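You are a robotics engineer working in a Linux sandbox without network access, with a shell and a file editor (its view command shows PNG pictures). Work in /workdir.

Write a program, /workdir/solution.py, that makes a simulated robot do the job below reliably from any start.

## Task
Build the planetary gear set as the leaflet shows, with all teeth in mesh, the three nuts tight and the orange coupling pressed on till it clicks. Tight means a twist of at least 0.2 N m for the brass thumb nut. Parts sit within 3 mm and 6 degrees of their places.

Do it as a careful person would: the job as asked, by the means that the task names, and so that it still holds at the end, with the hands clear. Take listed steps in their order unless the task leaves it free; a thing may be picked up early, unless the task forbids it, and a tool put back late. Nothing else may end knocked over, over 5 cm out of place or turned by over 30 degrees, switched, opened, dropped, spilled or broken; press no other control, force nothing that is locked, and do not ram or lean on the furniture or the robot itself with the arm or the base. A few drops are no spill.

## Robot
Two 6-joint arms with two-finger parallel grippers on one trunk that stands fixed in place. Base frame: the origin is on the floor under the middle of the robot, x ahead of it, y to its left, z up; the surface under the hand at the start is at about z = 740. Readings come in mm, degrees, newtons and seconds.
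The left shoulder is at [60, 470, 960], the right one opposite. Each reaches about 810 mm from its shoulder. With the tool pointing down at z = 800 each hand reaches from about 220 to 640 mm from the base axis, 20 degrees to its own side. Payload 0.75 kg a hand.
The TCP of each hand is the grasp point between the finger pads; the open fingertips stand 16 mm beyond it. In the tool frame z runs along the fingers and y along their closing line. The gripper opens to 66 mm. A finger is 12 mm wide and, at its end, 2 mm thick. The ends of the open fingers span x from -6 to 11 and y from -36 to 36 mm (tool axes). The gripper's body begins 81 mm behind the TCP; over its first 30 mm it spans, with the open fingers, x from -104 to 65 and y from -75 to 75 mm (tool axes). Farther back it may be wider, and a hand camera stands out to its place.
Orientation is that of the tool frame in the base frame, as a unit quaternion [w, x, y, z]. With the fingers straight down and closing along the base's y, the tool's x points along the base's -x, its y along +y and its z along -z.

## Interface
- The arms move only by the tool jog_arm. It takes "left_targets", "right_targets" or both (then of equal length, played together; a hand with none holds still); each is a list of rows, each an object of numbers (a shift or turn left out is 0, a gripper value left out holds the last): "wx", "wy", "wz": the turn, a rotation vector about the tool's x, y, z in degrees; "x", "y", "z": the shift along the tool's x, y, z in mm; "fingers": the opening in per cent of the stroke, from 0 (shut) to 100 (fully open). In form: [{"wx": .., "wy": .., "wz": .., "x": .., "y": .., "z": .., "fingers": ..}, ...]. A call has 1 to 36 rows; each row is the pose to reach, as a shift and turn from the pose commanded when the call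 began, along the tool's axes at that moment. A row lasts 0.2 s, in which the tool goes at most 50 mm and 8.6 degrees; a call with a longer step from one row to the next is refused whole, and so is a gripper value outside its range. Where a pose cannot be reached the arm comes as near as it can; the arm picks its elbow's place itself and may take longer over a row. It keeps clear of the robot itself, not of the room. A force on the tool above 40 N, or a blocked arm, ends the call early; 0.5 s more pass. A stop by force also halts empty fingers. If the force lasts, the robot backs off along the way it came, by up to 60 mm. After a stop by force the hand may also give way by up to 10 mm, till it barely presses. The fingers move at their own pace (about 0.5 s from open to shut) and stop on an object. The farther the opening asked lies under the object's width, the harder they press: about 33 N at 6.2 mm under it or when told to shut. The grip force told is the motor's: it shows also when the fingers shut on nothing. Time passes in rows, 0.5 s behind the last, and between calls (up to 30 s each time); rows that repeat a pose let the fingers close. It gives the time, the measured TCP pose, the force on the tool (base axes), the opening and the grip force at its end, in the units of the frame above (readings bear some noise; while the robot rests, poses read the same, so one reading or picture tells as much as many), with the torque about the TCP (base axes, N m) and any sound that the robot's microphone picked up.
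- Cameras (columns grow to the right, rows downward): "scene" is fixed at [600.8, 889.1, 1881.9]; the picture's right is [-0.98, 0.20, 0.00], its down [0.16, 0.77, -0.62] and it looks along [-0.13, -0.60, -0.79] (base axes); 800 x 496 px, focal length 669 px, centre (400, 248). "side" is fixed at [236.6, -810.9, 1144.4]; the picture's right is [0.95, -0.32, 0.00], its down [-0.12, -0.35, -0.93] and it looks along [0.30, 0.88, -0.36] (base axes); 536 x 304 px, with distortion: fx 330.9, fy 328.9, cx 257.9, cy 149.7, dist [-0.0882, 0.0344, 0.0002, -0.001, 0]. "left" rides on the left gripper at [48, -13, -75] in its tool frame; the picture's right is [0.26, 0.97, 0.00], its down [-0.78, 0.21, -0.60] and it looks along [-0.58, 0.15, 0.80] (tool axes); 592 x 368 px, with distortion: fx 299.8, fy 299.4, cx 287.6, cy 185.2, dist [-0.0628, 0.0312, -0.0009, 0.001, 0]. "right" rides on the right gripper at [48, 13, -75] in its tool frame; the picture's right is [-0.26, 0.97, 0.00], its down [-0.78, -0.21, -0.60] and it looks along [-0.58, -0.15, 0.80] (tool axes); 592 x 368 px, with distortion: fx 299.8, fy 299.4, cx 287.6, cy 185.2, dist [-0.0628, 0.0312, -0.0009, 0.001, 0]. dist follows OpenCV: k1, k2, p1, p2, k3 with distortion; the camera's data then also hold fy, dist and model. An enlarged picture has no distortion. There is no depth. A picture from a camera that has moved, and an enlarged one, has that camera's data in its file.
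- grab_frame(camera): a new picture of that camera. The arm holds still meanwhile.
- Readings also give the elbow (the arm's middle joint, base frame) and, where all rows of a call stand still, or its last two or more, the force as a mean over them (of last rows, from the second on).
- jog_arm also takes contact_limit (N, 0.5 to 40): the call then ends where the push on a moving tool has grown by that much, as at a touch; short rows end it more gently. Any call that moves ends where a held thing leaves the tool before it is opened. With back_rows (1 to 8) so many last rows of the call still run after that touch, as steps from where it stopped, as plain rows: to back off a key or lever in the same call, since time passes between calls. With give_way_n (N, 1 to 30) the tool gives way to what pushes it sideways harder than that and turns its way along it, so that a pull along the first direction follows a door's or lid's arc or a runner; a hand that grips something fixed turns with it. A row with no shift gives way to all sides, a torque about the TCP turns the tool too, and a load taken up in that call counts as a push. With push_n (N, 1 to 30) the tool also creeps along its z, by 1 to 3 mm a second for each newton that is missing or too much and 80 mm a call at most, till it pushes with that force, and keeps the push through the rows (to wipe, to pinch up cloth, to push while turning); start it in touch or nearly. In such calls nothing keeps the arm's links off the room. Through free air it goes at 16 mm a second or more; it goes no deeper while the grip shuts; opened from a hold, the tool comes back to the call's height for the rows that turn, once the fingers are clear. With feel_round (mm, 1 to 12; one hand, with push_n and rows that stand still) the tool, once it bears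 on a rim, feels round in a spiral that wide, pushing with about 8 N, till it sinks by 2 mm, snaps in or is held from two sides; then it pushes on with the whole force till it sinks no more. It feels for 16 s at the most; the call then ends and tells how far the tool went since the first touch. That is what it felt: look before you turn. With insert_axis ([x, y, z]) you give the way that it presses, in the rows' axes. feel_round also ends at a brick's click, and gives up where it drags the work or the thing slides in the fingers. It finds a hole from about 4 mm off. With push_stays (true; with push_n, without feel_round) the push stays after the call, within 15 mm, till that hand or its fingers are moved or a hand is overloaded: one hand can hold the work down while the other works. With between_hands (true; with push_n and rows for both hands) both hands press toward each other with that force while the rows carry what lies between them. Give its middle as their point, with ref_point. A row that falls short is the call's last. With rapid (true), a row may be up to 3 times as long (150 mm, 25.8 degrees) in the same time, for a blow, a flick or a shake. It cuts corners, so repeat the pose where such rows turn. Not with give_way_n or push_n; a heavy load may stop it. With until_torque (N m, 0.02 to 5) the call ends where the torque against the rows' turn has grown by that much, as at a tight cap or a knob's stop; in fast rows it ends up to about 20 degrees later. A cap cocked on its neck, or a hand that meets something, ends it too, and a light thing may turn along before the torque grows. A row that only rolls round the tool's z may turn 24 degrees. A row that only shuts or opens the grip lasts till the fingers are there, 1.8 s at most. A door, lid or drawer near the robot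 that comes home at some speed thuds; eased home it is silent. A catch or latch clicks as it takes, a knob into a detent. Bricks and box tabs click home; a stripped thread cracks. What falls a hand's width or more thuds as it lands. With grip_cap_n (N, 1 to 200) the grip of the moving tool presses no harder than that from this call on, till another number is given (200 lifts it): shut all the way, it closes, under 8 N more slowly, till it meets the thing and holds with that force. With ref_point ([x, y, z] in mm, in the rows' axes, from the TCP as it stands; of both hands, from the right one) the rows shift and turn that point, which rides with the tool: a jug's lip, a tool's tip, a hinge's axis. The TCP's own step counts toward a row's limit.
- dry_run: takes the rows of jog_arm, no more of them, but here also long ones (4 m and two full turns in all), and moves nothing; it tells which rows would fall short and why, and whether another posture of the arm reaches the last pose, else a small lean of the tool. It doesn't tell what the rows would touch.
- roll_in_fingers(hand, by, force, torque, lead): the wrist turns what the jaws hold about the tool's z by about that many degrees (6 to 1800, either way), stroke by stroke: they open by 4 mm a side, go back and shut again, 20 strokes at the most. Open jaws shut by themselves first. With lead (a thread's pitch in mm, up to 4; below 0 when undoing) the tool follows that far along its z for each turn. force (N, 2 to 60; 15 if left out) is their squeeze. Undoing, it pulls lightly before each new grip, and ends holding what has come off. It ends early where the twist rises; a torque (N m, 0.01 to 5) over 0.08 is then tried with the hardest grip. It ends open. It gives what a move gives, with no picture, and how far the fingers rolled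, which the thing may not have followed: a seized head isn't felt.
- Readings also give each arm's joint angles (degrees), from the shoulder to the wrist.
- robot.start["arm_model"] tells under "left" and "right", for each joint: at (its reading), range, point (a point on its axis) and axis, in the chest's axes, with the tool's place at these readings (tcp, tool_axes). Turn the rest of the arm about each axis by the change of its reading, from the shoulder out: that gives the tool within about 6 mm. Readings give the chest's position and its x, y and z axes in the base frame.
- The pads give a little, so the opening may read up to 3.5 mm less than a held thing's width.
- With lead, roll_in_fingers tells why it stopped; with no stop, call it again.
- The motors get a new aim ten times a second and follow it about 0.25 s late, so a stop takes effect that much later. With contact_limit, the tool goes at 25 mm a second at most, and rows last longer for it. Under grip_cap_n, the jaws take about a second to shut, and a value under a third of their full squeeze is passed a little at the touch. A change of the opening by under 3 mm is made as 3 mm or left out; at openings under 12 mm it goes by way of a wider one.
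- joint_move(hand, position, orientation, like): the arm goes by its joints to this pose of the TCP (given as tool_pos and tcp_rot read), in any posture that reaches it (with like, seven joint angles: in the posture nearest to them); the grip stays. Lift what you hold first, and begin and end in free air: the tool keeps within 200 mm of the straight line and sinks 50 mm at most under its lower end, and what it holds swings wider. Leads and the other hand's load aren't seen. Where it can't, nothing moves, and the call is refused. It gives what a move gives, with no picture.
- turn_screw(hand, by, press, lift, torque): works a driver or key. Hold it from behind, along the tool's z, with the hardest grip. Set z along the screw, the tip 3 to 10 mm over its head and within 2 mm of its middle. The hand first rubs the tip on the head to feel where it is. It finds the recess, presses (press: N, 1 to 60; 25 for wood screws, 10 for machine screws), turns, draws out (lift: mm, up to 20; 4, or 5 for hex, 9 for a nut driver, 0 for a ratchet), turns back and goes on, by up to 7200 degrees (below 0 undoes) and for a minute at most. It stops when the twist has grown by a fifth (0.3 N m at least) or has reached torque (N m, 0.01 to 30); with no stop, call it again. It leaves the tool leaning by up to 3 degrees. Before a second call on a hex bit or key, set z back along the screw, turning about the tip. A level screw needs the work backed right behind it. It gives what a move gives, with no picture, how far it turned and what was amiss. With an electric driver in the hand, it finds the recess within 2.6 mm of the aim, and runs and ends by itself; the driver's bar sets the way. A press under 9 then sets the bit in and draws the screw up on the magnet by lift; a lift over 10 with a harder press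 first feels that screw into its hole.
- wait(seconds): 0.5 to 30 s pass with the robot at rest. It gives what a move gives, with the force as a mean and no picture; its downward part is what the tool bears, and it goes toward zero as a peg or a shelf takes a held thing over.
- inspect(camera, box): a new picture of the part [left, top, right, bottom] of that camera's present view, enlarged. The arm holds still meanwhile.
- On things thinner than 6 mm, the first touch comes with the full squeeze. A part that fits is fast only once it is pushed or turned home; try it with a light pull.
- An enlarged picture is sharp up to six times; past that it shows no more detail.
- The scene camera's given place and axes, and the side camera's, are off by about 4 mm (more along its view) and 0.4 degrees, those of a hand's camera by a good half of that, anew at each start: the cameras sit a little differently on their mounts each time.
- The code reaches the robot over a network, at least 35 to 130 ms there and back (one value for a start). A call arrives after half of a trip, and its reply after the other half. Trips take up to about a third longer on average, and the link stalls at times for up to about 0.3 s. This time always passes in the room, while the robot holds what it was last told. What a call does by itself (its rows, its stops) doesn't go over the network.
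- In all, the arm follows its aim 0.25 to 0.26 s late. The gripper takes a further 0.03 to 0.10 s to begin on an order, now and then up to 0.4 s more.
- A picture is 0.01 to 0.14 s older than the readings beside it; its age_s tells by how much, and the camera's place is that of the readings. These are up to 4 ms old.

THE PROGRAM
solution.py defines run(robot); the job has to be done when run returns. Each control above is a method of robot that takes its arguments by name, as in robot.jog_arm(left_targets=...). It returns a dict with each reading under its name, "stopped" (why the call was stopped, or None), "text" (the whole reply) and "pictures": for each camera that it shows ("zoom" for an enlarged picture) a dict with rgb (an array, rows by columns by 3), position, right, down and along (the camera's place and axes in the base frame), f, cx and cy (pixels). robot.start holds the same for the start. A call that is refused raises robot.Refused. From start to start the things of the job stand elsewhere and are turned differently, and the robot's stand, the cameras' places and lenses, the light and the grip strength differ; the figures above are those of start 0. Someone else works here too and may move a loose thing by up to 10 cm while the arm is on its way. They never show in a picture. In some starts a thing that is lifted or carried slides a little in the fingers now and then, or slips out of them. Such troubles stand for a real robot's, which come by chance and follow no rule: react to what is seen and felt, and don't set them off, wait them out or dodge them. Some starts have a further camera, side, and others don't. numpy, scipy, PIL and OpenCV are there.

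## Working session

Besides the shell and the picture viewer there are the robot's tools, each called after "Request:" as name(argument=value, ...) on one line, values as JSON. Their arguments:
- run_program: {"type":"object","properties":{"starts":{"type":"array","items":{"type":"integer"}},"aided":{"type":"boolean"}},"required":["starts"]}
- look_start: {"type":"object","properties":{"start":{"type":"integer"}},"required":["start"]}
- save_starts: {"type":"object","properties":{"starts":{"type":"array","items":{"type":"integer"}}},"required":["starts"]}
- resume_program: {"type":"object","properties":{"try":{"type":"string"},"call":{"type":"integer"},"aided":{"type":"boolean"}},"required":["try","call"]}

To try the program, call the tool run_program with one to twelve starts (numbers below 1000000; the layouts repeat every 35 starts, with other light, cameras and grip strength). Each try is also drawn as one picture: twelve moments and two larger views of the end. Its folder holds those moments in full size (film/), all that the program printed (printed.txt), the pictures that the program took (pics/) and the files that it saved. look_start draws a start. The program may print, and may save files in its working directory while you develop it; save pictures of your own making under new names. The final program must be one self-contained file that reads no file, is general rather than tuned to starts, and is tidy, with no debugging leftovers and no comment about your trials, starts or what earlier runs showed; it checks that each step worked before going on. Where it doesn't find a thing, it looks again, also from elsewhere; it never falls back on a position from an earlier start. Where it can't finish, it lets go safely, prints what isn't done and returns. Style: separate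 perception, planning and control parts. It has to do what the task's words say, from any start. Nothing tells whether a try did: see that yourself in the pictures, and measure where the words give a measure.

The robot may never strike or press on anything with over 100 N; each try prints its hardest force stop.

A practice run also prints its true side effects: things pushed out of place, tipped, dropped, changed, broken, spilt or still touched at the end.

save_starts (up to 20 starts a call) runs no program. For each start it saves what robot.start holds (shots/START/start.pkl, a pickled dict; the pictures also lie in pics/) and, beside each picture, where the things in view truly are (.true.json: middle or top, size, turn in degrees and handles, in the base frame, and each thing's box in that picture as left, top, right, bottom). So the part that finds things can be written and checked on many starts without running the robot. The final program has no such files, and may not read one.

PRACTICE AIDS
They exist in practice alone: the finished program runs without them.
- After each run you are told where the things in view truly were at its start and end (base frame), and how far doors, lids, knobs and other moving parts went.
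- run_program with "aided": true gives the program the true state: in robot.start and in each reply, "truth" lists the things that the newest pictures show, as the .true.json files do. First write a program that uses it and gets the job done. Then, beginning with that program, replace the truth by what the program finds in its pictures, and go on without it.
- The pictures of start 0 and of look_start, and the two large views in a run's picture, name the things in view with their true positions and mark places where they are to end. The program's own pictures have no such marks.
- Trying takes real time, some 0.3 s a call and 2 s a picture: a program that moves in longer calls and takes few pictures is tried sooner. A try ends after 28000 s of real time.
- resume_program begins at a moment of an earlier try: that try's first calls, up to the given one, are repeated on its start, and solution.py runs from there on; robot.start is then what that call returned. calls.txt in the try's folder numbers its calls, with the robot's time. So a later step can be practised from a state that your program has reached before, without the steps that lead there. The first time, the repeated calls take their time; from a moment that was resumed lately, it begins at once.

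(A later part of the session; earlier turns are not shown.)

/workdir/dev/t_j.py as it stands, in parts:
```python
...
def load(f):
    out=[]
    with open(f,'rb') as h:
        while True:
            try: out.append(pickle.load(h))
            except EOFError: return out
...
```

Request:
run_program(starts=[155,156,157,158,159,160,161,162,163,164,165,166])

```text
start 155: the program ran to its end; ended at 1424 s after 894 calls; force stops 2, the hardest at 40 N; side effects: none; picture: runs/058_start155/film.png
truly, at the start (base frame, mm): gear housing middle [538.0, 95.0, 790.0], turned -87.0 degrees; large bearing middle [732.0, 420.0, 746.0], turned -34.0 degrees; planet carrier middle [483.0, 564.0, 762.0], turned 124.0 degrees; planet pin middle [371.0, 168.0, 756.0], turned -131.0 degrees; bronze bush middle [691.0, 157.0, 749.0], turned 3.0 degrees; planet gear middle [393.0, 58.0, 748.0], turned 38.0 degrees; planet pin middle [481.0, 365.0, 756.0], turned -168.0 degrees; bronze bush middle [734.0, 349.0, 749.0], turned 104.0 degrees; planet gear middle [472.0, 438.0, 748.0], turned 157.0 degrees; planet pin middle [594.0, 273.0, 756.0], turned -40.0 degrees; bronze bush middle [485.0, 287.0, 749.0], turned 5.0 degrees; planet gear middle [603.0, 556.0, 748.0], turned -82.0 degrees; ring gear middle [653.0, -111.0, 749.0], turned 179.0 degrees; sun gear shaft middle [418.0, 347.0, 775.0], turned 137.0 degrees; carrier top middle [562.0, -302.0, 745.0], turned -79.0 degrees; housing cover middle [439.0, -108.0, 756.0], turned -94.0 degrees
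truly, at the end (base frame, mm): gear housing middle [471.0, 217.0, 790.0], turned -90.0 degrees; large bearing middle [471.0, 213.0, 776.0], turned -63.0 degrees; planet carrier middle [471.0, 220.0, 793.0], turned 90.0 degrees; planet pin middle [445.0, 198.0, 802.0], turned -168.0 degrees; bronze bush middle [471.0, 242.0, 803.0], turned 45.0 degrees; planet gear middle [497.0, 197.0, 804.0], turned 54.0 degrees; planet pin middle [471.0, 242.0, 802.0], turned -169.0 degrees; bronze bush middle [446.0, 197.0, 803.0], turned 49.0 degrees; planet gear middle [471.0, 242.0, 804.0], turned 125.0 degrees; planet pin middle [498.0, 197.0, 802.0], turned -55.0 degrees; bronze bush middle [498.0, 197.0, 803.0], turned -4.0 degrees; planet gear middle [445.0, 197.0, 804.0], turned -90.0 degrees; ring gear middle [479.0, 208.0, 803.0], turned 150.0 degrees; sun gear shaft middle [471.0, 213.0, 831.0], turned 126.0 degrees; carrier top middle [477.0, 209.0, 816.0], turned -30.0 degrees; housing cover middle [471.0, 223.0, 828.0], turned -90.0 degrees
The gear set is built.

start 156: the program ran to its end; ended at 1455 s after 929 calls; force stops 2, the hardest at 40 N; side effects: none; picture: runs/058_start156/film.png
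truly, at the start (base frame, mm): gear housing middle [484.0, -35.0, 790.0], turned -84.0 degrees; large bearing middle [300.0, -51.0, 746.0], turned -62.0 degrees; planet carrier middle [548.0, 226.0, 767.0], turned -94.0 degrees; planet pin middle [362.0, 16.0, 756.0], turned 2.0 degrees; bronze bush middle [358.0, -119.0, 749.0], turned 72.0 degrees; planet gear middle [649.0, 315.0, 748.0], turned 17.0 degrees; planet pin middle [368.0, -27.0, 756.0], turned -103.0 degrees; bronze bush middle [475.0, 247.0, 749.0], turned -155.0 degrees; planet gear middle [475.0, 332.0, 748.0], turned 4.0 degrees; planet pin middle [259.0, 190.0, 756.0], turned -40.0 degrees; bronze bush middle [284.0, 89.0, 749.0], turned 88.0 degrees; planet gear middle [360.0, 224.0, 748.0], turned -44.0 degrees; ring gear middle [509.0, -230.0, 749.0], turned -89.0 degrees; sun gear shaft middle [272.0, 22.0, 775.0], turned -61.0 degrees; carrier top middle [608.0, -378.0, 745.0], turned -114.0 degrees; housing cover middle [336.0, -247.0, 756.0], turned -70.0 degrees
truly, at the end (base frame, mm): gear housing middle [431.0, -130.0, 790.0], turned -85.0 degrees; large bearing middle [432.0, -133.0, 776.0], turned -79.0 degrees; planet carrier middle [426.0, -138.0, 793.0], turned -144.0 degrees; planet pin middle [407.0, -151.0, 802.0], turned -14.0 degrees; bronze bush middle [408.0, -151.0, 803.0], turned 65.0 degrees; planet gear middle [408.0, -151.0, 804.0], turned -38.0 degrees; planet pin middle [459.0, -146.0, 802.0], turned -111.0 degrees; bronze bush middle [459.0, -146.0, 803.0], turned 111.0 degrees; planet gear middle [429.0, -104.0, 804.0], turned -38.0 degrees; planet pin middle [429.0, -104.0, 802.0], turned -51.0 degrees; bronze bush middle [429.0, -104.0, 803.0], turned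 94.0 degrees; planet gear middle [459.0, -146.0, 804.0], turned -111.0 degrees; ring gear middle [423.0, -139.0, 803.0], turned 35.0 degrees; sun gear shaft middle [432.0, -134.0, 831.0], turned -80.0 degrees; carrier top middle [438.0, -137.0, 816.0], turned -24.0 degrees; housing cover middle [423.0, -139.0, 828.0], turned 35.0 degrees
Trying again: the bronze bush is not where it was.
The gear set is built.

start 157: the program ran to its end; ended at 1377 s after 876 calls; force stops 2, the hardest at 40 N; side effects: none; picture: runs/058_start157/film.png
truly, at the start (base frame, mm): gear housing middle [486.0, -68.0, 790.0], turned -85.0 degrees; large bearing middle [467.0, 224.0, 746.0], turned -5.0 degrees; planet carrier middle [530.0, 403.0, 762.0], turned 24.0 degrees; planet pin middle [331.0, 178.0, 756.0], turned 66.0 degrees; bronze bush middle [442.0, 352.0, 749.0], turned -84.0 degrees; planet gear middle [460.0, 153.0, 748.0], turned -14.0 degrees; planet pin middle [382.0, 88.0, 756.0], turned 49.0 degrees; bronze bush middle [281.0, 199.0, 749.0], turned -99.0 degrees; planet gear middle [400.0, 151.0, 748.0], turned -47.0 degrees; planet pin middle [374.0, 28.0, 756.0], turned -47.0 degrees; bronze bush middle [258.0, -50.0, 749.0], turned -179.0 degrees; planet gear middle [291.0, 120.0, 748.0], turned -30.0 degrees; ring gear middle [502.0, -495.0, 749.0], turned 179.0 degrees; sun gear shaft middle [608.0, -42.0, 775.0], turned -171.0 degrees; carrier top middle [357.0, -495.0, 745.0], turned -70.0 degrees; housing cover middle [479.0, -310.0, 756.0], turned -122.0 degrees
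truly, at the end (base frame, mm): gear housing middle [447.0, -146.0, 790.0], turned -83.0 degrees; large bearing middle [447.0, -151.0, 776.0], turned -64.0 degrees; planet carrier middle [454.0, -154.0, 793.0], turned -23.0 degrees; planet pin middle [474.0, -162.0, 802.0], turned 56.0 degrees; bronze bush middle [474.0, -162.0, 803.0], turned -133.0 degrees; planet gear middle [474.0, -161.0, 804.0], turned -110.0 degrees; planet pin middle [443.0, -121.0, 802.0], turned 18.0 degrees; bronze bush middle [442.0, -121.0, 803.0], turned -121.0 degrees; planet gear middle [442.0, -121.0, 804.0], turned -63.0 degrees; planet pin middle [423.0, -169.0, 802.0], turned -61.0 degrees; bronze bush middle [423.0, -169.0, 803.0], turned -174.0 degrees; planet gear middle [424.0, -169.0, 804.0], turned -62.0 degrees; ring gear middle [456.0, -154.0, 803.0], turned 157.0 degrees; sun gear shaft middle [447.0, -151.0, 831.0], turned -148.0 degrees; carrier top middle [453.0, -153.0, 816.0], turned -22.0 degrees; housing cover middle [446.0, -141.0, 828.0], turned -83.0 degrees
Trying again: the fingers missed the planet pin.
The gear set is built.

start 158: the program ran to its end; ended at 1487 s after 979 calls; force stops 14, the hardest at 40 N; side effects: none; picture: runs/058_start158/film.png
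truly, at the start (base frame, mm): gear housing middle [609.0, 64.0, 790.0], turned 144.0 degrees; large bearing middle [475.0, 354.0, 746.0], turned -152.0 degrees; planet carrier middle [762.0, 245.0, 762.0], turned 105.0 degrees; planet pin middle [443.0, 164.0, 756.0], turned -67.0 degrees; bronze bush middle [577.0, 393.0, 749.0], turned -127.0 degrees; planet gear middle [409.0, -5.0, 748.0], turned 142.0 degrees; planet pin middle [458.0, 2.0, 756.0], turned 112.0 degrees; bronze bush middle [524.0, 244.0, 749.0], turned 127.0 degrees; planet gear middle [414.0, 249.0, 748.0], turned -159.0 degrees; planet pin middle [469.0, 228.0, 756.0], turned -171.0 degrees; bronze bush middle [503.0, 470.0, 749.0], turned 151.0 degrees; planet gear middle [402.0, 396.0, 748.0], turned 101.0 degrees; ring gear middle [617.0, -150.0, 749.0], turned -93.0 degrees; sun gear shaft middle [581.0, 265.0, 775.0], turned -11.0 degrees; carrier top middle [655.0, -318.0, 745.0], turned 148.0 degrees; housing cover middle [453.0, -148.0, 756.0], turned -87.0 degrees
truly, at the end (base frame, mm): gear housing middle [474.0, 190.0, 790.0], turned 144.0 degrees; large bearing middle [471.0, 192.0, 776.0], turned -153.0 degrees; planet carrier middle [478.0, 188.0, 793.0], turned -36.0 degrees; planet pin middle [444.0, 180.0, 802.0], turned -85.0 degrees; bronze bush middle [475.0, 223.0, 803.0], turned -179.0 degrees; planet gear middle [474.0, 223.0, 804.0], turned 144.0 degrees; planet pin middle [475.0, 222.0, 802.0], turned 149.0 degrees; bronze bush middle [445.0, 180.0, 803.0], turned 129.0 degrees; planet gear middle [445.0, 180.0, 804.0], turned -145.0 degrees; planet pin middle [496.0, 175.0, 802.0], turned -171.0 degrees; bronze bush middle [496.0, 175.0, 803.0], turned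 115.0 degrees; planet gear middle [496.0, 175.0, 804.0], turned 69.0 degrees; ring gear middle [462.0, 189.0, 803.0], turned 24.0 degrees; sun gear shaft middle [472.0, 193.0, 831.0], turned -21.0 degrees; carrier top middle [465.0, 190.0, 816.0], turned -156.0 degrees; housing cover middle [472.0, 202.0, 828.0], turned -96.0 degrees
The gear set is built.

start 159: the program ran to its end; ended at 1648 s after 1048 calls; force stops 5, the hardest at 40 N; side effects: none; picture: runs/058_start159/film.png
truly, at the start (base frame, mm): gear housing middle [486.0, 63.0, 790.0], turned -1.0 degrees; large bearing middle [341.0, 437.0, 746.0], turned 67.0 degrees; planet carrier middle [422.0, 242.0, 762.0], turned 45.0 degrees; planet pin middle [503.0, 180.0, 756.0], turned 51.0 degrees; bronze bush middle [503.0, 522.0, 749.0], turned -109.0 degrees; planet gear middle [301.0, 366.0, 748.0], turned 123.0 degrees; planet pin middle [280.0, 218.0, 756.0], turned -13.0 degrees; bronze bush middle [451.0, 357.0, 749.0], turned 84.0 degrees; planet gear middle [283.0, 258.0, 748.0], turned 87.0 degrees; planet pin middle [637.0, 192.0, 756.0], turned 126.0 degrees; bronze bush middle [374.0, 349.0, 749.0], turned 69.0 degrees; planet gear middle [337.0, 235.0, 748.0], turned -15.0 degrees; ring gear middle [545.0, -109.0, 749.0], turned -93.0 degrees; sun gear shaft middle [279.0, 8.0, 775.0], turned 69.0 degrees; carrier top middle [546.0, -251.0, 745.0], turned -82.0 degrees; housing cover middle [346.0, -178.0, 756.0], turned -82.0 degrees
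truly, at the end (base frame, mm): gear housing middle [401.0, 127.0, 790.0], turned -3.0 degrees; large bearing middle [405.0, 127.0, 776.0], turned 28.0 degrees; planet carrier middle [409.0, 133.0, 793.0], turned 55.0 degrees; planet pin middle [417.0, 100.0, 802.0], turned 36.0 degrees; bronze bush middle [417.0, 100.0, 803.0], turned -154.0 degrees; planet gear middle [421.0, 152.0, 804.0], turned 72.0 degrees; planet pin middle [421.0, 152.0, 802.0], turned -3.0 degrees; bronze bush middle [421.0, 152.0, 803.0], turned 57.0 degrees; planet gear middle [375.0, 129.0, 804.0], turned 71.0 degrees; planet pin middle [375.0, 129.0, 802.0], turned 72.0 degrees; bronze bush middle [375.0, 129.0, 803.0], turned 42.0 degrees; planet gear middle [418.0, 100.0, 804.0], turned -25.0 degrees; ring gear middle [395.0, 128.0, 803.0], turned -3.0 degrees; sun gear shaft middle [404.0, 127.0, 831.0], turned 89.0 degrees; carrier top middle [407.0, 120.0, 816.0], turned -65.0 degrees; housing cover middle [411.0, 135.0, 828.0], turned -123.0 degrees
Trying again: the bronze bush is not where it was.
The gear set is built.

start 160: the program ran to its end; ended at 1361 s after 862 calls; force stops 2, the hardest at 40 N; side effects: none; picture: runs/058_start160/film.png
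truly, at the start (base frame, mm): gear housing middle [492.0, 167.0, 790.0], turned -87.0 degrees; large bearing middle [467.0, 314.0, 746.0], turned -84.0 degrees; planet carrier middle [670.0, 489.0, 762.0], turned -42.0 degrees; planet pin middle [283.0, 199.0, 756.0], turned 170.0 degrees; bronze bush middle [311.0, 391.0, 749.0], turned 162.0 degrees; planet gear middle [485.0, 569.0, 748.0], turned -170.0 degrees; planet pin middle [570.0, 282.0, 756.0], turned 132.0 degrees; bronze bush middle [548.0, 580.0, 749.0], turned 126.0 degrees; planet gear middle [293.0, 538.0, 748.0], turned -150.0 degrees; planet pin middle [635.0, 222.0, 756.0], turned -3.0 degrees; bronze bush middle [667.0, 400.0, 749.0], turned -121.0 degrees; planet gear middle [357.0, 255.0, 748.0], turned 32.0 degrees; ring gear middle [532.0, -20.0, 749.0], turned -81.0 degrees; sun gear shaft middle [362.0, 416.0, 775.0], turned -106.0 degrees; carrier top middle [521.0, -176.0, 745.0], turned 46.0 degrees; housing cover middle [341.0, -44.0, 756.0], turned -55.0 degrees
truly, at the end (base frame, mm): gear housing middle [453.0, 191.0, 790.0], turned -86.0 degrees; large bearing middle [453.0, 187.0, 776.0], turned -53.0 degrees; planet carrier middle [460.0, 184.0, 793.0], turned -22.0 degrees; planet pin middle [450.0, 217.0, 802.0], turned 172.0 degrees; bronze bush middle [450.0, 217.0, 803.0], turned 133.0 degrees; planet gear middle [481.0, 175.0, 804.0], turned 149.0 degrees; planet pin middle [481.0, 175.0, 802.0], turned 123.0 degrees; bronze bush middle [481.0, 175.0, 803.0], turned 75.0 degrees; planet gear middle [430.0, 169.0, 804.0], turned 173.0 degrees; planet pin middle [430.0, 169.0, 802.0], turned -33.0 degrees; bronze bush middle [430.0, 169.0, 803.0], turned -168.0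 degrees; planet gear middle [450.0, 217.0, 804.0], turned 3.0 degrees; ring gear middle [452.0, 197.0, 803.0], turned -86.0 degrees; sun gear shaft middle [453.0, 187.0, 831.0], turned -123.0 degrees; carrier top middle [453.0, 195.0, 816.0], turned 97.0 degrees; housing cover middle [445.0, 181.0, 828.0], turned 34.0 degrees
Trying again: the planet gear slipped out of the fingers.
The gear set is built.

start 161: the program ran to its end; ended at 1550 s after 990 calls; force stops 1, the hardest at 40 N; side effects: none; picture: runs/058_start161/film.png
truly, at the start (base frame, mm): gear housing middle [445.0, 100.0, 790.0], turned -95.0 degrees; large bearing middle [283.0, 121.0, 746.0], turned 42.0 degrees; planet carrier middle [324.0, 382.0, 762.0], turned 175.0 degrees; planet pin middle [380.0, 238.0, 756.0], turned 173.0 degrees; bronze bush middle [540.0, 220.0, 749.0], turned -174.0 degrees; planet gear middle [255.0, 211.0, 748.0], turned -102.0 degrees; planet pin middle [559.0, 160.0, 756.0], turned -178.0 degrees; bronze bush middle [578.0, 333.0, 749.0], turned -90.0 degrees; planet gear middle [406.0, 514.0, 748.0], turned 43.0 degrees; planet pin middle [606.0, 176.0, 756.0], turned 163.0 degrees; bronze bush middle [377.0, 273.0, 749.0], turned -178.0 degrees; planet gear middle [253.0, 299.0, 748.0], turned 121.0 degrees; ring gear middle [469.0, -107.0, 749.0], turned -85.0 degrees; sun gear shaft middle [275.0, -8.0, 775.0], turned -60.0 degrees; carrier top middle [611.0, -255.0, 745.0], turned 65.0 degrees; housing cover middle [310.0, -117.0, 756.0], turned -88.0 degrees
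truly, at the end (base frame, mm): gear housing middle [416.0, 125.0, 790.0], turned -94.0 degrees; large bearing middle [416.0, 121.0, 776.0], turned 56.0 degrees; planet carrier middle [409.0, 117.0, 793.0], turned -152.0 degrees; planet pin middle [441.0, 106.0, 802.0], turned 171.0 degrees; bronze bush middle [441.0, 106.0, 803.0], turned 168.0 degrees; planet gear middle [416.0, 151.0, 804.0], turned -5.0 degrees; planet pin middle [390.0, 107.0, 802.0], turned 152.0 degrees; bronze bush middle [390.0, 106.0, 803.0], turned -153.0 degrees; planet gear middle [442.0, 106.0, 804.0], turned -6.0 degrees; planet pin middle [417.0, 151.0, 802.0], turned -163.0 degrees; bronze bush middle [416.0, 151.0, 803.0], turned 153.0 degrees; planet gear middle [390.0, 106.0, 804.0], turned -125.0 degrees; ring gear middle [407.0, 116.0, 803.0], turned 27.0 degrees; sun gear shaft middle [416.0, 121.0, 831.0], turned -31.0 degrees; carrier top middle [416.0, 128.0, 816.0], turned 90.0 degrees; housing cover middle [407.0, 116.0, 828.0], turned 26.0 degrees
Trying again: the planet pin is not where it was.
Stopping: no thumb nut was found standing.
Not mounted: thumb nut, orange coupling.

start 162: the program ran to its end; ended at 1620 s after 992 calls; force stops 4, the hardest at 40 N; side effects: none; picture: runs/058_start162/film.png
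truly, at the start (base frame, mm): gear housing middle [481.0, 50.0, 790.0], turned 1.0 degrees; large bearing middle [404.0, 304.0, 746.0], turned 163.0 degrees; planet carrier middle [580.0, 484.0, 762.0], turned 116.0 degrees; planet pin middle [593.0, 119.0, 756.0], turned 29.0 degrees; bronze bush middle [331.0, 295.0, 749.0], turned -168.0 degrees; planet gear middle [277.0, 279.0, 748.0], turned 117.0 degrees; planet pin middle [479.0, 376.0, 756.0], turned 35.0 degrees; bronze bush middle [401.0, 438.0, 749.0], turned 22.0 degrees; planet gear middle [338.0, 152.0, 748.0], turned -75.0 degrees; planet pin middle [487.0, 272.0, 756.0], turned -131.0 degrees; bronze bush middle [619.0, 331.0, 749.0], turned 115.0 degrees; planet gear middle [459.0, 199.0, 748.0], turned 173.0 degrees; ring gear middle [520.0, -147.0, 749.0], turned 172.0 degrees; sun gear shaft middle [349.0, 244.0, 775.0], turned -84.0 degrees; carrier top middle [526.0, -308.0, 745.0], turned 43.0 degrees; housing cover middle [338.0, -156.0, 756.0], turned 178.0 degrees
truly, at the end (base frame, mm): gear housing middle [407.0, 129.0, 790.0], turned 3.0 degrees; large bearing middle [411.0, 129.0, 776.0], turned 144.0 degrees; planet carrier middle [414.0, 135.0, 793.0], turned 63.0 degrees; planet pin middle [381.0, 127.0, 803.0], turned -15.0 degrees; bronze bush middle [428.0, 103.0, 803.0], turned 176.0 degrees; planet gear middle [424.0, 156.0, 804.0], turned 96.0 degrees; bronze bush middle [424.0, 156.0, 803.0], turned -2.0 degrees; planet gear middle [381.0, 126.0, 804.0], turned -49.0 degrees; planet pin middle [428.0, 103.0, 802.0], turned -150.0 degrees; bronze bush middle [381.0, 126.0, 803.0], turned 94.0 degrees; planet gear middle [428.0, 104.0, 804.0], turned 146.0 degrees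; ring gear middle [415.0, 138.0, 803.0], turned -116.0 degrees; sun gear shaft middle [411.0, 128.0, 831.0], turned -87.0 degrees; carrier top middle [414.0, 135.0, 816.0], turned 64.0 degrees; housing cover middle [415.0, 137.0, 828.0], turned -117.0 degrees; small bearing middle [411.0, 128.0, 844.0], turned 104.0 degrees
Trying again: the ring gear does not sit in its place.
Trying again: the ring gear does not sit in its place.
Trying again: the small bearing slipped out of the fingers.
The gear set is built.

start 163: the program ran to its end; ended at 1441 s after 934 calls; force stops 9, the hardest at 40 N; side effects: none; picture: runs/058_start163/film.png
truly, at the start (base frame, mm): gear housing middle [484.0, 49.0, 790.0], turned -88.0 degrees; large bearing middle [346.0, 225.0, 746.0], turned 179.0 degrees; planet carrier middle [613.0, 346.0, 762.0], turned 69.0 degrees; planet pin middle [641.0, 32.0, 756.0], turned -112.0 degrees; bronze bush middle [351.0, 64.0, 749.0], turned 53.0 degrees; planet gear middle [382.0, 316.0, 748.0], turned -173.0 degrees; planet pin middle [303.0, 176.0, 756.0], turned -108.0 degrees; bronze bush middle [405.0, 165.0, 749.0], turned -20.0 degrees; planet gear middle [293.0, -39.0, 748.0], turned -5.0 degrees; planet pin middle [258.0, 246.0, 756.0], turned 63.0 degrees; bronze bush middle [421.0, 261.0, 749.0], turned 132.0 degrees; planet gear middle [370.0, 377.0, 748.0], turned -178.0 degrees; ring gear middle [536.0, -167.0, 749.0], turned -2.0 degrees; sun gear shaft middle [286.0, 21.0, 775.0], turned -178.0 degrees; carrier top middle [495.0, -382.0, 745.0], turned -118.0 degrees; housing cover middle [333.0, -171.0, 756.0], turned 62.0 degrees
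truly, at the end (base frame, mm): gear housing middle [355.0, 135.0, 790.0], turned -86.0 degrees; large bearing middle [355.0, 131.0, 776.0], turned 171.0 degrees; planet carrier middle [362.0, 128.0, 793.0], turned -25.0 degrees; planet pin middle [353.0, 160.0, 802.0], turned -59.0 degrees; bronze bush middle [353.0, 160.0, 803.0], turned 76.0 degrees; planet gear middle [330.0, 114.0, 804.0], turned -160.0 degrees; planet pin middle [331.0, 114.0, 802.0], turned -109.0 degrees; bronze bush middle [382.0, 118.0, 803.0], turned 4.0 degrees; planet gear middle [382.0, 118.0, 804.0], turned 9.0 degrees; planet pin middle [382.0, 118.0, 802.0], turned 63.0 degrees; planet gear middle [353.0, 160.0, 804.0], turned 152.0 degrees; ring gear middle [347.0, 126.0, 803.0], turned 34.0 degrees; sun gear shaft middle [355.0, 131.0, 831.0], turned 180.0 degrees; carrier top middle [362.0, 128.0, 816.0], turned -26.0 degrees; housing cover middle [364.0, 127.0, 828.0], turned 154.0 degrees; small bearing middle [355.0, 131.0, 844.0], turned 168.0 degrees
Trying again: the sun gear shaft slipped out of the fingers.
The gear set is built.

start 164: the program ran to its end; ended at 1387 s after 887 calls; force stops 2, the hardest at 40 N; side effects: none; picture: runs/058_start164/film.png
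truly, at the start (base frame, mm): gear housing middle [508.0, 100.0, 790.0], turned -18.0 degrees; large bearing middle [439.0, 249.0, 746.0], turned -74.0 degrees; planet carrier middle [659.0, 401.0, 762.0], turned 80.0 degrees; planet pin middle [483.0, 342.0, 756.0], turned -7.0 degrees; bronze bush middle [694.0, 478.0, 749.0], turned 41.0 degrees; planet gear middle [275.0, 210.0, 748.0], turned 42.0 degrees; planet pin middle [369.0, 131.0, 756.0], turned 6.0 degrees; bronze bush middle [416.0, 317.0, 749.0], turned 119.0 degrees; planet gear middle [451.0, 400.0, 748.0], turned -26.0 degrees; planet pin middle [642.0, 248.0, 756.0], turned -106.0 degrees; bronze bush middle [404.0, 508.0, 749.0], turned 108.0 degrees; planet gear middle [485.0, 486.0, 748.0], turned -97.0 degrees; ring gear middle [504.0, -105.0, 749.0], turned -92.0 degrees; sun gear shaft middle [336.0, 230.0, 775.0], turned -105.0 degrees; carrier top middle [569.0, -284.0, 745.0], turned 168.0 degrees; housing cover middle [330.0, -137.0, 756.0], turned 82.0 degrees
truly, at the end (base frame, mm): gear housing middle [445.0, 174.0, 790.0], turned -17.0 degrees; large bearing middle [449.0, 173.0, 776.0], turned -82.0 degrees; planet carrier middle [454.0, 178.0, 793.0], turned 48.0 degrees; planet pin middle [469.0, 195.0, 802.0], turned -14.0 degrees; bronze bush middle [419.0, 178.0, 803.0], turned 16.0 degrees; planet gear middle [468.0, 196.0, 804.0], turned 114.0 degrees; planet pin middle [458.0, 144.0, 802.0], turned 13.0 degrees; bronze bush middle [468.0, 195.0, 803.0], turned 110.0 degrees; planet gear middle [419.0, 178.0, 804.0], turned -29.0 degrees; planet pin middle [419.0, 179.0, 802.0], turned -90.0 degrees; bronze bush middle [458.0, 145.0, 803.0], turned 69.0 degrees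; planet gear middle [458.0, 145.0, 804.0], turned -149.0 degrees; ring gear middle [439.0, 175.0, 803.0], turned -17.0 degrees; sun gear shaft middle [448.0, 172.0, 831.0], turned -88.0 degrees; carrier top middle [451.0, 166.0, 816.0], turned -71.0 degrees; housing cover middle [451.0, 163.0, 828.0], turned 103.0 degrees
Trying again: the ring gear is not where it was.
The gear set is built.

start 165: the program ran to its end; ended at 1624 s after 1025 calls; force stops 3, the hardest at 40 N; side effects: none; picture: runs/058_start165/film.png
truly, at the start (base frame, mm): gear housing middle [476.0, -56.0, 790.0], turned -94.0 degrees; large bearing middle [287.0, 10.0, 746.0], turned -168.0 degrees; planet carrier middle [535.0, 348.0, 763.0], turned 166.0 degrees; planet pin middle [306.0, 346.0, 756.0], turned 69.0 degrees; bronze bush middle [411.0, 170.0, 749.0], turned -87.0 degrees; planet gear middle [434.0, 247.0, 748.0], turned -81.0 degrees; planet pin middle [450.0, 202.0, 756.0], turned -110.0 degrees; bronze bush middle [370.0, 357.0, 749.0], turned 107.0 degrees; planet gear middle [314.0, 238.0, 748.0], turned -138.0 degrees; planet pin middle [551.0, 79.0, 756.0], turned -143.0 degrees; bronze bush middle [275.0, -51.0, 749.0], turned -15.0 degrees; planet gear middle [650.0, 270.0, 748.0], turned -89.0 degrees; ring gear middle [504.0, -301.0, 749.0], turned 1.0 degrees; sun gear shaft middle [598.0, 16.0, 775.0], turned 179.0 degrees; carrier top middle [515.0, -532.0, 745.0], turned -163.0 degrees; housing cover middle [334.0, -294.0, 756.0], turned -83.0 degrees
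truly, at the end (base frame, mm): gear housing middle [417.0, -123.0, 790.0], turned -93.0 degrees; large bearing middle [417.0, -127.0, 776.0], turned 172.0 degrees; planet carrier middle [418.0, -119.0, 793.0], turned 89.0 degrees; planet pin middle [443.0, -142.0, 802.0], turned 21.0 degrees; bronze bush middle [392.0, -141.0, 803.0], turned -129.0 degrees; planet gear middle [392.0, -141.0, 804.0], turned -144.0 degrees; planet pin middle [418.0, -96.0, 802.0], turned -156.0 degrees; bronze bush middle [443.0, -142.0, 803.0], turned 54.0 degrees; planet gear middle [443.0, -142.0, 804.0], turned 120.0 degrees; planet pin middle [392.0, -141.0, 802.0], turned 175.0 degrees; bronze bush middle [418.0, -96.0, 803.0], turned -32.0 degrees; planet gear middle [418.0, -96.0, 804.0], turned -143.0 degrees; ring gear middle [408.0, -131.0, 803.0], turned 27.0 degrees; sun gear shaft middle [417.0, -127.0, 831.0], turned 130.0 degrees; carrier top middle [411.0, -130.0, 816.0], turned -150.0 degrees; housing cover middle [408.0, -131.0, 828.0], turned 27.0 degrees
The gear set is built.

start 166: the program ran to its end; ended at 1525 s after 969 calls; force stops 11, the hardest at 40 N; side effects: none; picture: runs/058_start166/film.png
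truly, at the start (base frame, mm): gear housing middle [505.0, -49.0, 790.0], turned -91.0 degrees; large bearing middle [427.0, 128.0, 746.0], turned 83.0 degrees; planet carrier middle [732.0, 251.0, 762.0], turned -97.0 degrees; planet pin middle [669.0, 244.0, 756.0], turned 93.0 degrees; bronze bush middle [635.0, -161.0, 749.0], turned -175.0 degrees; planet gear middle [312.0, 217.0, 748.0], turned -145.0 degrees; planet pin middle [415.0, 328.0, 756.0], turned -12.0 degrees; bronze bush middle [401.0, 202.0, 749.0], turned -96.0 degrees; planet gear middle [389.0, 269.0, 748.0], turned 86.0 degrees; planet pin middle [364.0, -28.0, 756.0], turned -48.0 degrees; bronze bush middle [449.0, 199.0, 749.0], turned 147.0 degrees; planet gear middle [628.0, 200.0, 748.0], turned -110.0 degrees; ring gear middle [516.0, -265.0, 749.0], turned -88.0 degrees; sun gear shaft middle [382.0, 19.0, 775.0], turned 179.0 degrees; carrier top middle [674.0, -339.0, 745.0], turned -21.0 degrees; housing cover middle [330.0, -265.0, 756.0], turned 39.0 degrees
truly, at the end (base frame, mm): gear housing middle [450.0, -157.0, 790.0], turned -94.0 degrees; large bearing middle [450.0, -161.0, 776.0], turned 33.0 degrees; planet carrier middle [443.0, -163.0, 793.0], turned -158.0 degrees; planet pin middle [473.0, -179.0, 802.0], turned 44.0 degrees; bronze bush middle [473.0, -179.0, 803.0], turned -171.0 degrees; planet gear middle [422.0, -172.0, 804.0], turned 178.0 degrees; planet pin middle [454.0, -131.0, 803.0], turned -75.0 degrees; bronze bush middle [454.0, -131.0, 803.0], turned -135.0 degrees; planet gear middle [474.0, -179.0, 804.0], turned 8.0 degrees; planet pin middle [422.0, -172.0, 802.0], turned -64.0 degrees; bronze bush middle [422.0, -172.0, 803.0], turned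 89.0 degrees; planet gear middle [454.0, -131.0, 804.0], turned -135.0 degrees; ring gear middle [451.0, -151.0, 803.0], turned -94.0 degrees; sun gear shaft middle [450.0, -160.0, 831.0], turned 157.0 degrees; carrier top middle [455.0, -165.0, 816.0], turned -38.0 degrees; housing cover middle [458.0, -166.0, 828.0], turned 146.0 degrees
The gear set is built.
```

View /workdir/runs/058_start161/film.png

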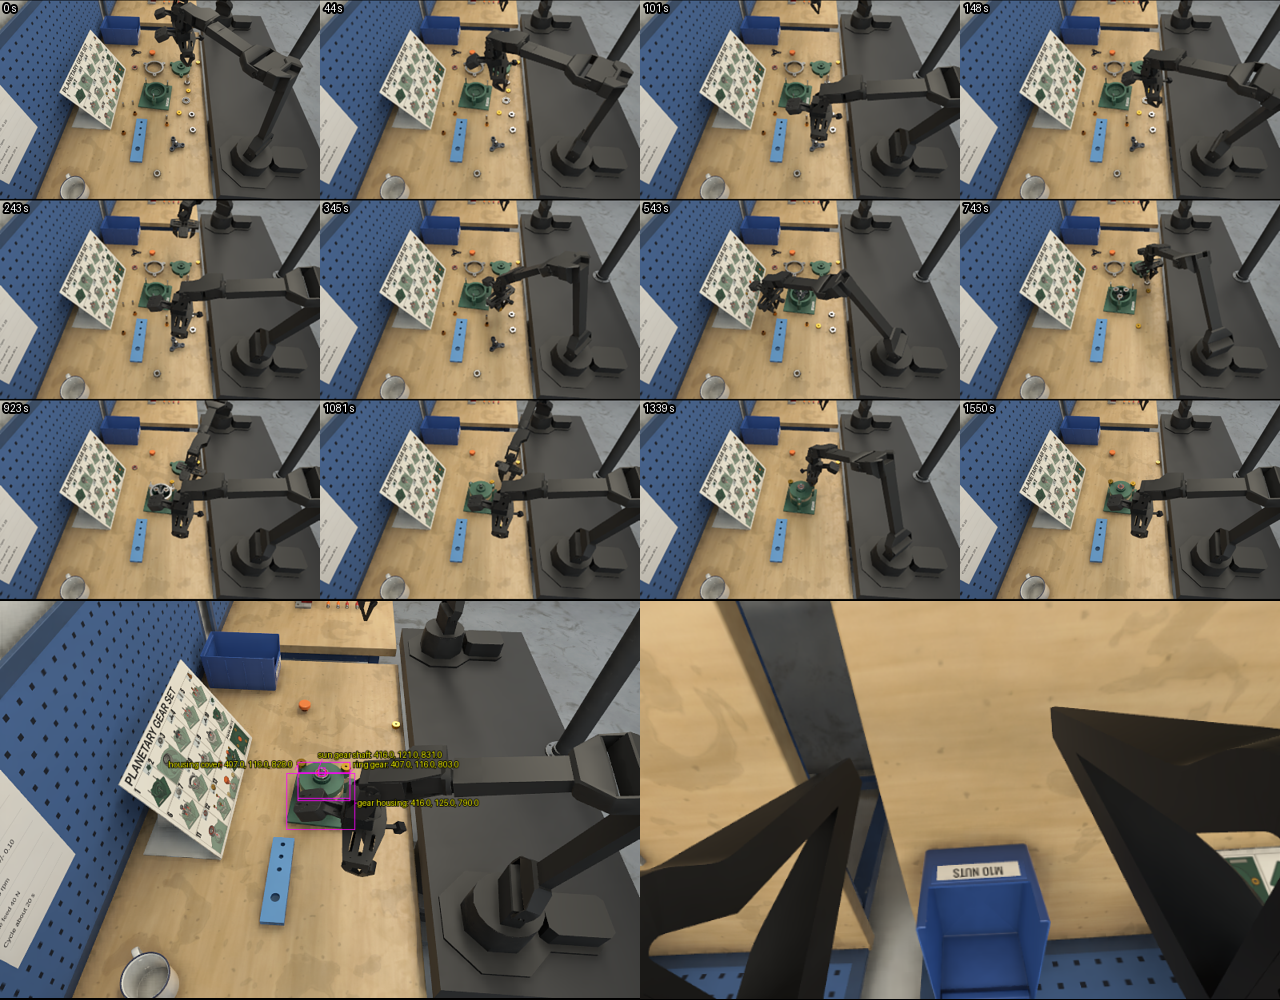

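```bash
cd /workdir; ls runs/058_start161 runs/058_start161/film; ls runs/058_start161/pics | wc -l; sed -n 60,179p src/g_find.py
```

```text
runs/058_start161:
calls.txt
film
film.png
pics
printed.txt
solution.py

runs/058_start161/film:
00_0s.png
01_44s.png
02_101s.png
03_148s.png
04_243s.png
05_345s.png
06_543s.png
07_743s.png
08_923s.png
09_1081s.png
10_1339s.png
11_1550s.png
892


def fit_leaning(picture, kind, housing, spot, reach, levels):
    """A flat part that has fallen near a spot and leans on something, with its lowest edge near one of the levels."""
    def settle(start):
        fit = picture.refine(kind.shape, start, looseness((10, 10, 20, 10, 10, 10)), reaches=FAR_REACHES)
        x, y, z = fit.pose[:3, 3] - housing.position
        possible = 0 < z < 140 and (math.hypot(x, y) > 30 or z > kind.seat - 3)     # else it is the housing's outline
        near = np.linalg.norm((fit.pose[:3, 3] - spot)[:2]) < reach + 25
        facing = unit((picture.camera - fit.pose)[:3, 3]) @ fit.pose[:3, 2] > 0.35
        return fit if possible and near and facing and tilt_of(fit.pose) < 45 else no_fit(start)

    tilts = [np.eye(3)] + [turn(polar(tilt, angle)) for tilt in (16, 32) for angle in range(0, 360, 45)]
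    guesses = [shifted(kind.resting(tilt @ about_z(yaw), spot), UP * level)
               for level, tilt, yaw in itertools.product(levels, tilts, range(0, kind.period, 6))]
    fit = max(map(settle, picture.slide(kind.shape, guesses, reach, keep=24, grain=3) or guesses[:1]), key=merit_of)
    for _ in range(2):
        nearby = [fit.pose @ pose(turn(polar(7, angle))) for angle in range(0, 360, 60)]
        fit = max([fit, *map(settle, nearby)], key=merit_of)
    return fit


def likely_kinds(patch, missing):
    """The kinds that a patch may be, by its size; one that runs out of the picture must be large and still sought."""
    kinds = LEAFLET + [PARTS_BLOCK] if patch.whole else [kind for kind in missing if kind.radius > 35]
    return [kind for kind in kinds
            if 0.2 * kind.radius ** 2 < patch.area < 14 * kind.radius * (kind.radius + kind.height)]


def identify(bench, wide, close, patch, kinds):
    """The largest kind of thing whose shape and hue fit a patch of the wide picture in the closer picture."""
    best, found = 0.0, None
    fallen = [kind for kind in kinds
              if (kind.rests or kind in FLAT) and kind in bench.fallen and kind in bench.missing()]
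    for kind, toppled in [(kind, False) for kind in kinds] + [(kind, True) for kind in fallen]:
        spot = close.on_level(close.pixels(patch.spot), TABLE + (10 if toppled else kind.height / 2))
        reach = min(max(0.6 * patch.radius, 0.8 * kind.radius - 0.5 * patch.radius) + 6, 90)
        if toppled and kind in FLAT:
            fit = fit_leaning(close, kind, bench.housing, spot, reach, (8,))
        elif toppled:
            fit = bench.fit_toppled(close, kind, kind.rests, spot, reach, range(0, 360, 8))
        else:
            fit = bench.fit_standing(close, kind, upright([*spot[:2], TABLE]), reach, range(0, kind.period or 1, 4))
        thing = Thing(kind, fit.pose)
        hue = np.median(close.sample(close.hue, apply(fit.pose, kind.shape.faces)), axis=0)
        score = fit.score - max(0.0, np.linalg.norm(hue - kind.hue) - 0.2)
        if score < 0.47 or fit.count < 0.5 * len(kind.shape.points) or score ** 3 * fit.count * kind.radius < best:
            continue
        body, near = wide.covered([thing], 0.0), wide.covered([thing], 4.0)
        round_it = wide.covered([thing], 12.0) & ~near & ~wide.covered(bench.things, 3.0)
        round_it &= ~wide.floor & (wide.view_depth > 0)
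        stands_alone = wide.odd[round_it].sum() <= 0.6 * round_it.sum()
        stands_out = wide.odd[body].mean() > (0.2 if fit.score > 0.65 else 0.45)       # steel mirrors the table
        if near[patch.mask].mean() > 0.3 and stands_out and stands_alone:
            best, found = score ** 3 * fit.count * kind.radius, thing
    return found


class TableMap:
    """Where the table is bare, where it has been searched, and what stands behind the parts."""

    CELL = 5.0
    AXES = np.arange(150, 880, CELL), np.arange(-720, 740, CELL), TABLE
    CELLS = np.stack(np.meshgrid(*AXES, indexing='ij'), -1)[:, :, 0]
    SIZE = CELLS.shape[:2]
    WORK_AREA = in_work_area(CELLS) & (CELLS[..., 0] > 215) & (CELLS[..., 0] < 780) & (np.abs(CELLS[..., 1] - 30) < 620)

    def __init__(self):
        self.votes, self.room, self.clutter = np.zeros(self.SIZE, int), np.zeros(self.SIZE), np.zeros((0, 3))
        self.seen = np.zeros(self.SIZE, bool)
        self.search_anew()

    def search_anew(self):
        self.looks, self.searched = np.zeros(self.SIZE, int), np.zeros(self.SIZE, bool)
        self.dismissed = []                         # the patches that turned out to be no part

    def was_dismissed(self, patch):
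        return sum(np.linalg.norm(patch.spot - old.spot) < 8 + 0.3 * old.radius and patch.area < 2 * old.area
                   and old.area < 2 * patch.area for old in self.dismissed) > 1

    def would_search(self, picture, camera):
        """The cells that a picture like this one shows well from another place of the camera."""
        distance = np.linalg.norm(self.CELLS - camera[:3, 3], axis=2)
        return ((picture.sample(picture.view_depth, self.CELLS, camera) * distance / picture.f > 28)
                & (distance < 1.6 * (camera[2, 3] - TABLE)))

    def note(self, picture, known):
        shown = self.would_search(picture, picture.camera)
        unhidden = picture.sample((picture.view_depth > 0) & ~picture.covered(known, 4.0), self.CELLS)
        self.looks += shown
        self.searched |= shown & unhidden
        self.seen |= self.searched
        self.votes += unhidden * np.where(picture.sample(depth_in(~picture.odd) > 2, self.CELLS), 3, -2)

    def conclude(self, known):
        """Works out the room that each cell has on the table, and takes what stands behind it for tall."""
        top = self.votes > 0
        for thing in known:
            top |= np.linalg.norm(self.CELLS[..., :2] - thing.position[:2], axis=2) < min(thing.kind.radius, 70) + 12
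            top[self.index(thing.crown)] = True
        labels = cv2.connectedComponents(opened(closed(top, 2), 3).astype(np.uint8))[1]
        top = closed(labels == labels[self.index(known[0].position)], 5)
        self.room = depth_in(np.pad(top[1:-1, 1:-1], 1)) * self.CELL
        self.room *= gaps_to(np.vstack([thing.bounds for thing in known]), self.CELLS) < 170
        depth = depth_in(~top) * self.CELL
        behind = (np.cumsum(top, axis=0) > 30) & (depth > 0) & (depth < 130) & (self.seen | (self.CELLS[..., 0] > 620))
        _, labels, stats, _ = cv2.connectedComponentsWithStats(behind.astype(np.uint8))
        leaflet = np.abs(stats[labels, cv2.CC_STAT_WIDTH] * self.CELL - 450) < 110      # it leans back on its stand
        points = self.CELLS + UP * np.minimum(np.where(leaflet, 20 + 1.8 * depth, 135 + depth), 270)[..., None]
        self.clutter = points[::2, ::2][behind[::2, ::2]]

    def keep_off(self, point):
        self.room = np.minimum(self.room, np.linalg.norm(self.CELLS[..., :2] - point[:2], axis=2))

    def index(self, points):
        cells = np.round((points[..., :2] - self.CELLS[0, 0, :2]) / self.CELL).astype(int)
        return tuple(np.clip(cells, 0, np.array(self.SIZE) - 1).T)

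    def room_at(self, points):
        return self.room[self.index(points)]
```

Request:
save_starts(starts=[161])

```text
shots/161: start.pkl, pics/000_scene.true.json, pics/000_right.true.json, pics/000_left.true.json, pics/000_side.true.json
```

```bash
cd /workdir; ls shots/161 shots/161/pics; python - <<'EOF'
import json,glob
for f in glob.glob('shots/161/pics/*.true.json'):
    d=json.load(open(f))
    items=d if isinstance(d,list) else d.get('things',d)
    print(f,[(t.get('name'),t.get('middle')) for t in items if 'nut' in str(t.get('name'))], len(items))
EOF
head -5 runs/058_start161/calls.txt; ls runs/058_start161/pics | head; cat dev/pp.py | head -30; cat dev/replay.py | head -60
```

```text
shots/161:
pics
start.pkl

shots/161/pics:
000_left.json
000_left.png
000_left.true.json
000_right.json
000_right.png
000_right.true.json
000_scene.json
000_scene.png
000_scene.true.json
000_side.json
000_side.png
000_side.true.json
shots/161/pics/000_side.true.json [] 16
shots/161/pics/000_scene.true.json [] 16
shots/161/pics/000_right.true.json [] 16
shots/161/pics/000_left.true.json [] 16
1 0.8 s joint_move
2 4.8 s jog_arm
3 5.6 s joint_move
4 10.0 s jog_arm
5 14.6 s jog_arm
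000_left.json
000_left.png
000_right.json
000_right.png
000_scene.json
000_scene.png
000_side.json
000_side.png
008_zoom.json
008_zoom.png
"""pp.py cols scale run:call ... -> v/t.png ; raw pictures of these calls"""
import sys, glob, cv2, numpy as np
def pic_file(run, call):
    L = [l.split() for l in open(f'/workdir/runs/{run}/calls.txt')]
    calls = [int(l[0]) for l in L if l[-1] == 'inspect']
    fs = sorted(glob.glob(f'/workdir/runs/{run}/pics/*zoom.png'), key=lambda f: int(f.split('/')[-1].split('_')[0]))
    calls = calls[len(calls) - len(fs):]
    return fs[max(i for i, c in enumerate(calls) if c <= call)]
if __name__ == '__main__':
    cols, sc = int(sys.argv[1]), float(sys.argv[2]); ims = []
    for a in sys.argv[3:]:
        run, call = a.split(':'); dbg = call.startswith('d'); call = int(call.lstrip('d'))
        f = sorted(glob.glob(f'/workdir/runs/{run}/d/{call:04d}_*'))[0] if dbg else pic_file(run, call)
        im = cv2.resize(cv2.imread(f), (int(592 * sc), int(368 * sc)), interpolation=cv2.INTER_CUBIC if sc > 1 else cv2.INTER_AREA)
        cv2.putText(im, a[4:], (4, im.shape[0] - 6), 0, 0.45, (0, 0, 255), 1); ims.append(im)
    ims += [ims[0] * 0] * (-len(ims) % cols)
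    cv2.imwrite('/workdir/v/t.png', np.vstack([np.hstack(ims[i:i + cols]) for i in range(0, len(ims), cols)]))
from off import *
import gzip, os
exec(open('/workdir/dev/h_state.py').read())
class Fake:
    Refused = Exception
    def __init__(s, k, d):
        s.start = pickle.load(open(f'/workdir/shots/{k%35}/start.pkl','rb')); s.pics = list(pic_map(d).values()) if d else []; s.i = 0
    def inspect(s, **k):
        p = s.pics[s.i]; s.i += 1; d = json.load(open(p[:-4] + '.json')); d['rgb'] = np.array(Image.open(p).convert('RGB')); return {'pictures': {'zoom': d}}
if __name__ == '__main__':
  Hand.go = lambda s, goal, opening=None: setattr(s, 'joints', s.model.joints_for(goal))
  for d in sys.argv[1:]:
    k = int(d.split('start')[-1]); r = Fake(k, d); j = Job(r)
    try: j.set_up()
    except IndexError: print('ran out'); j.bench.table.conclude(j.bench.things); j.builder = choose_builder(j.hands, j.bench)
    print(k, r.i, len(r.pics), len(j.bench.things), j.builder.side, flush=True)
    os.makedirs('/workdir/st', exist_ok=True); pickle.dump(dump_job(j, 0), gzip.open(f'/workdir/st/{k%35}.pkl', 'wb', 1))
```

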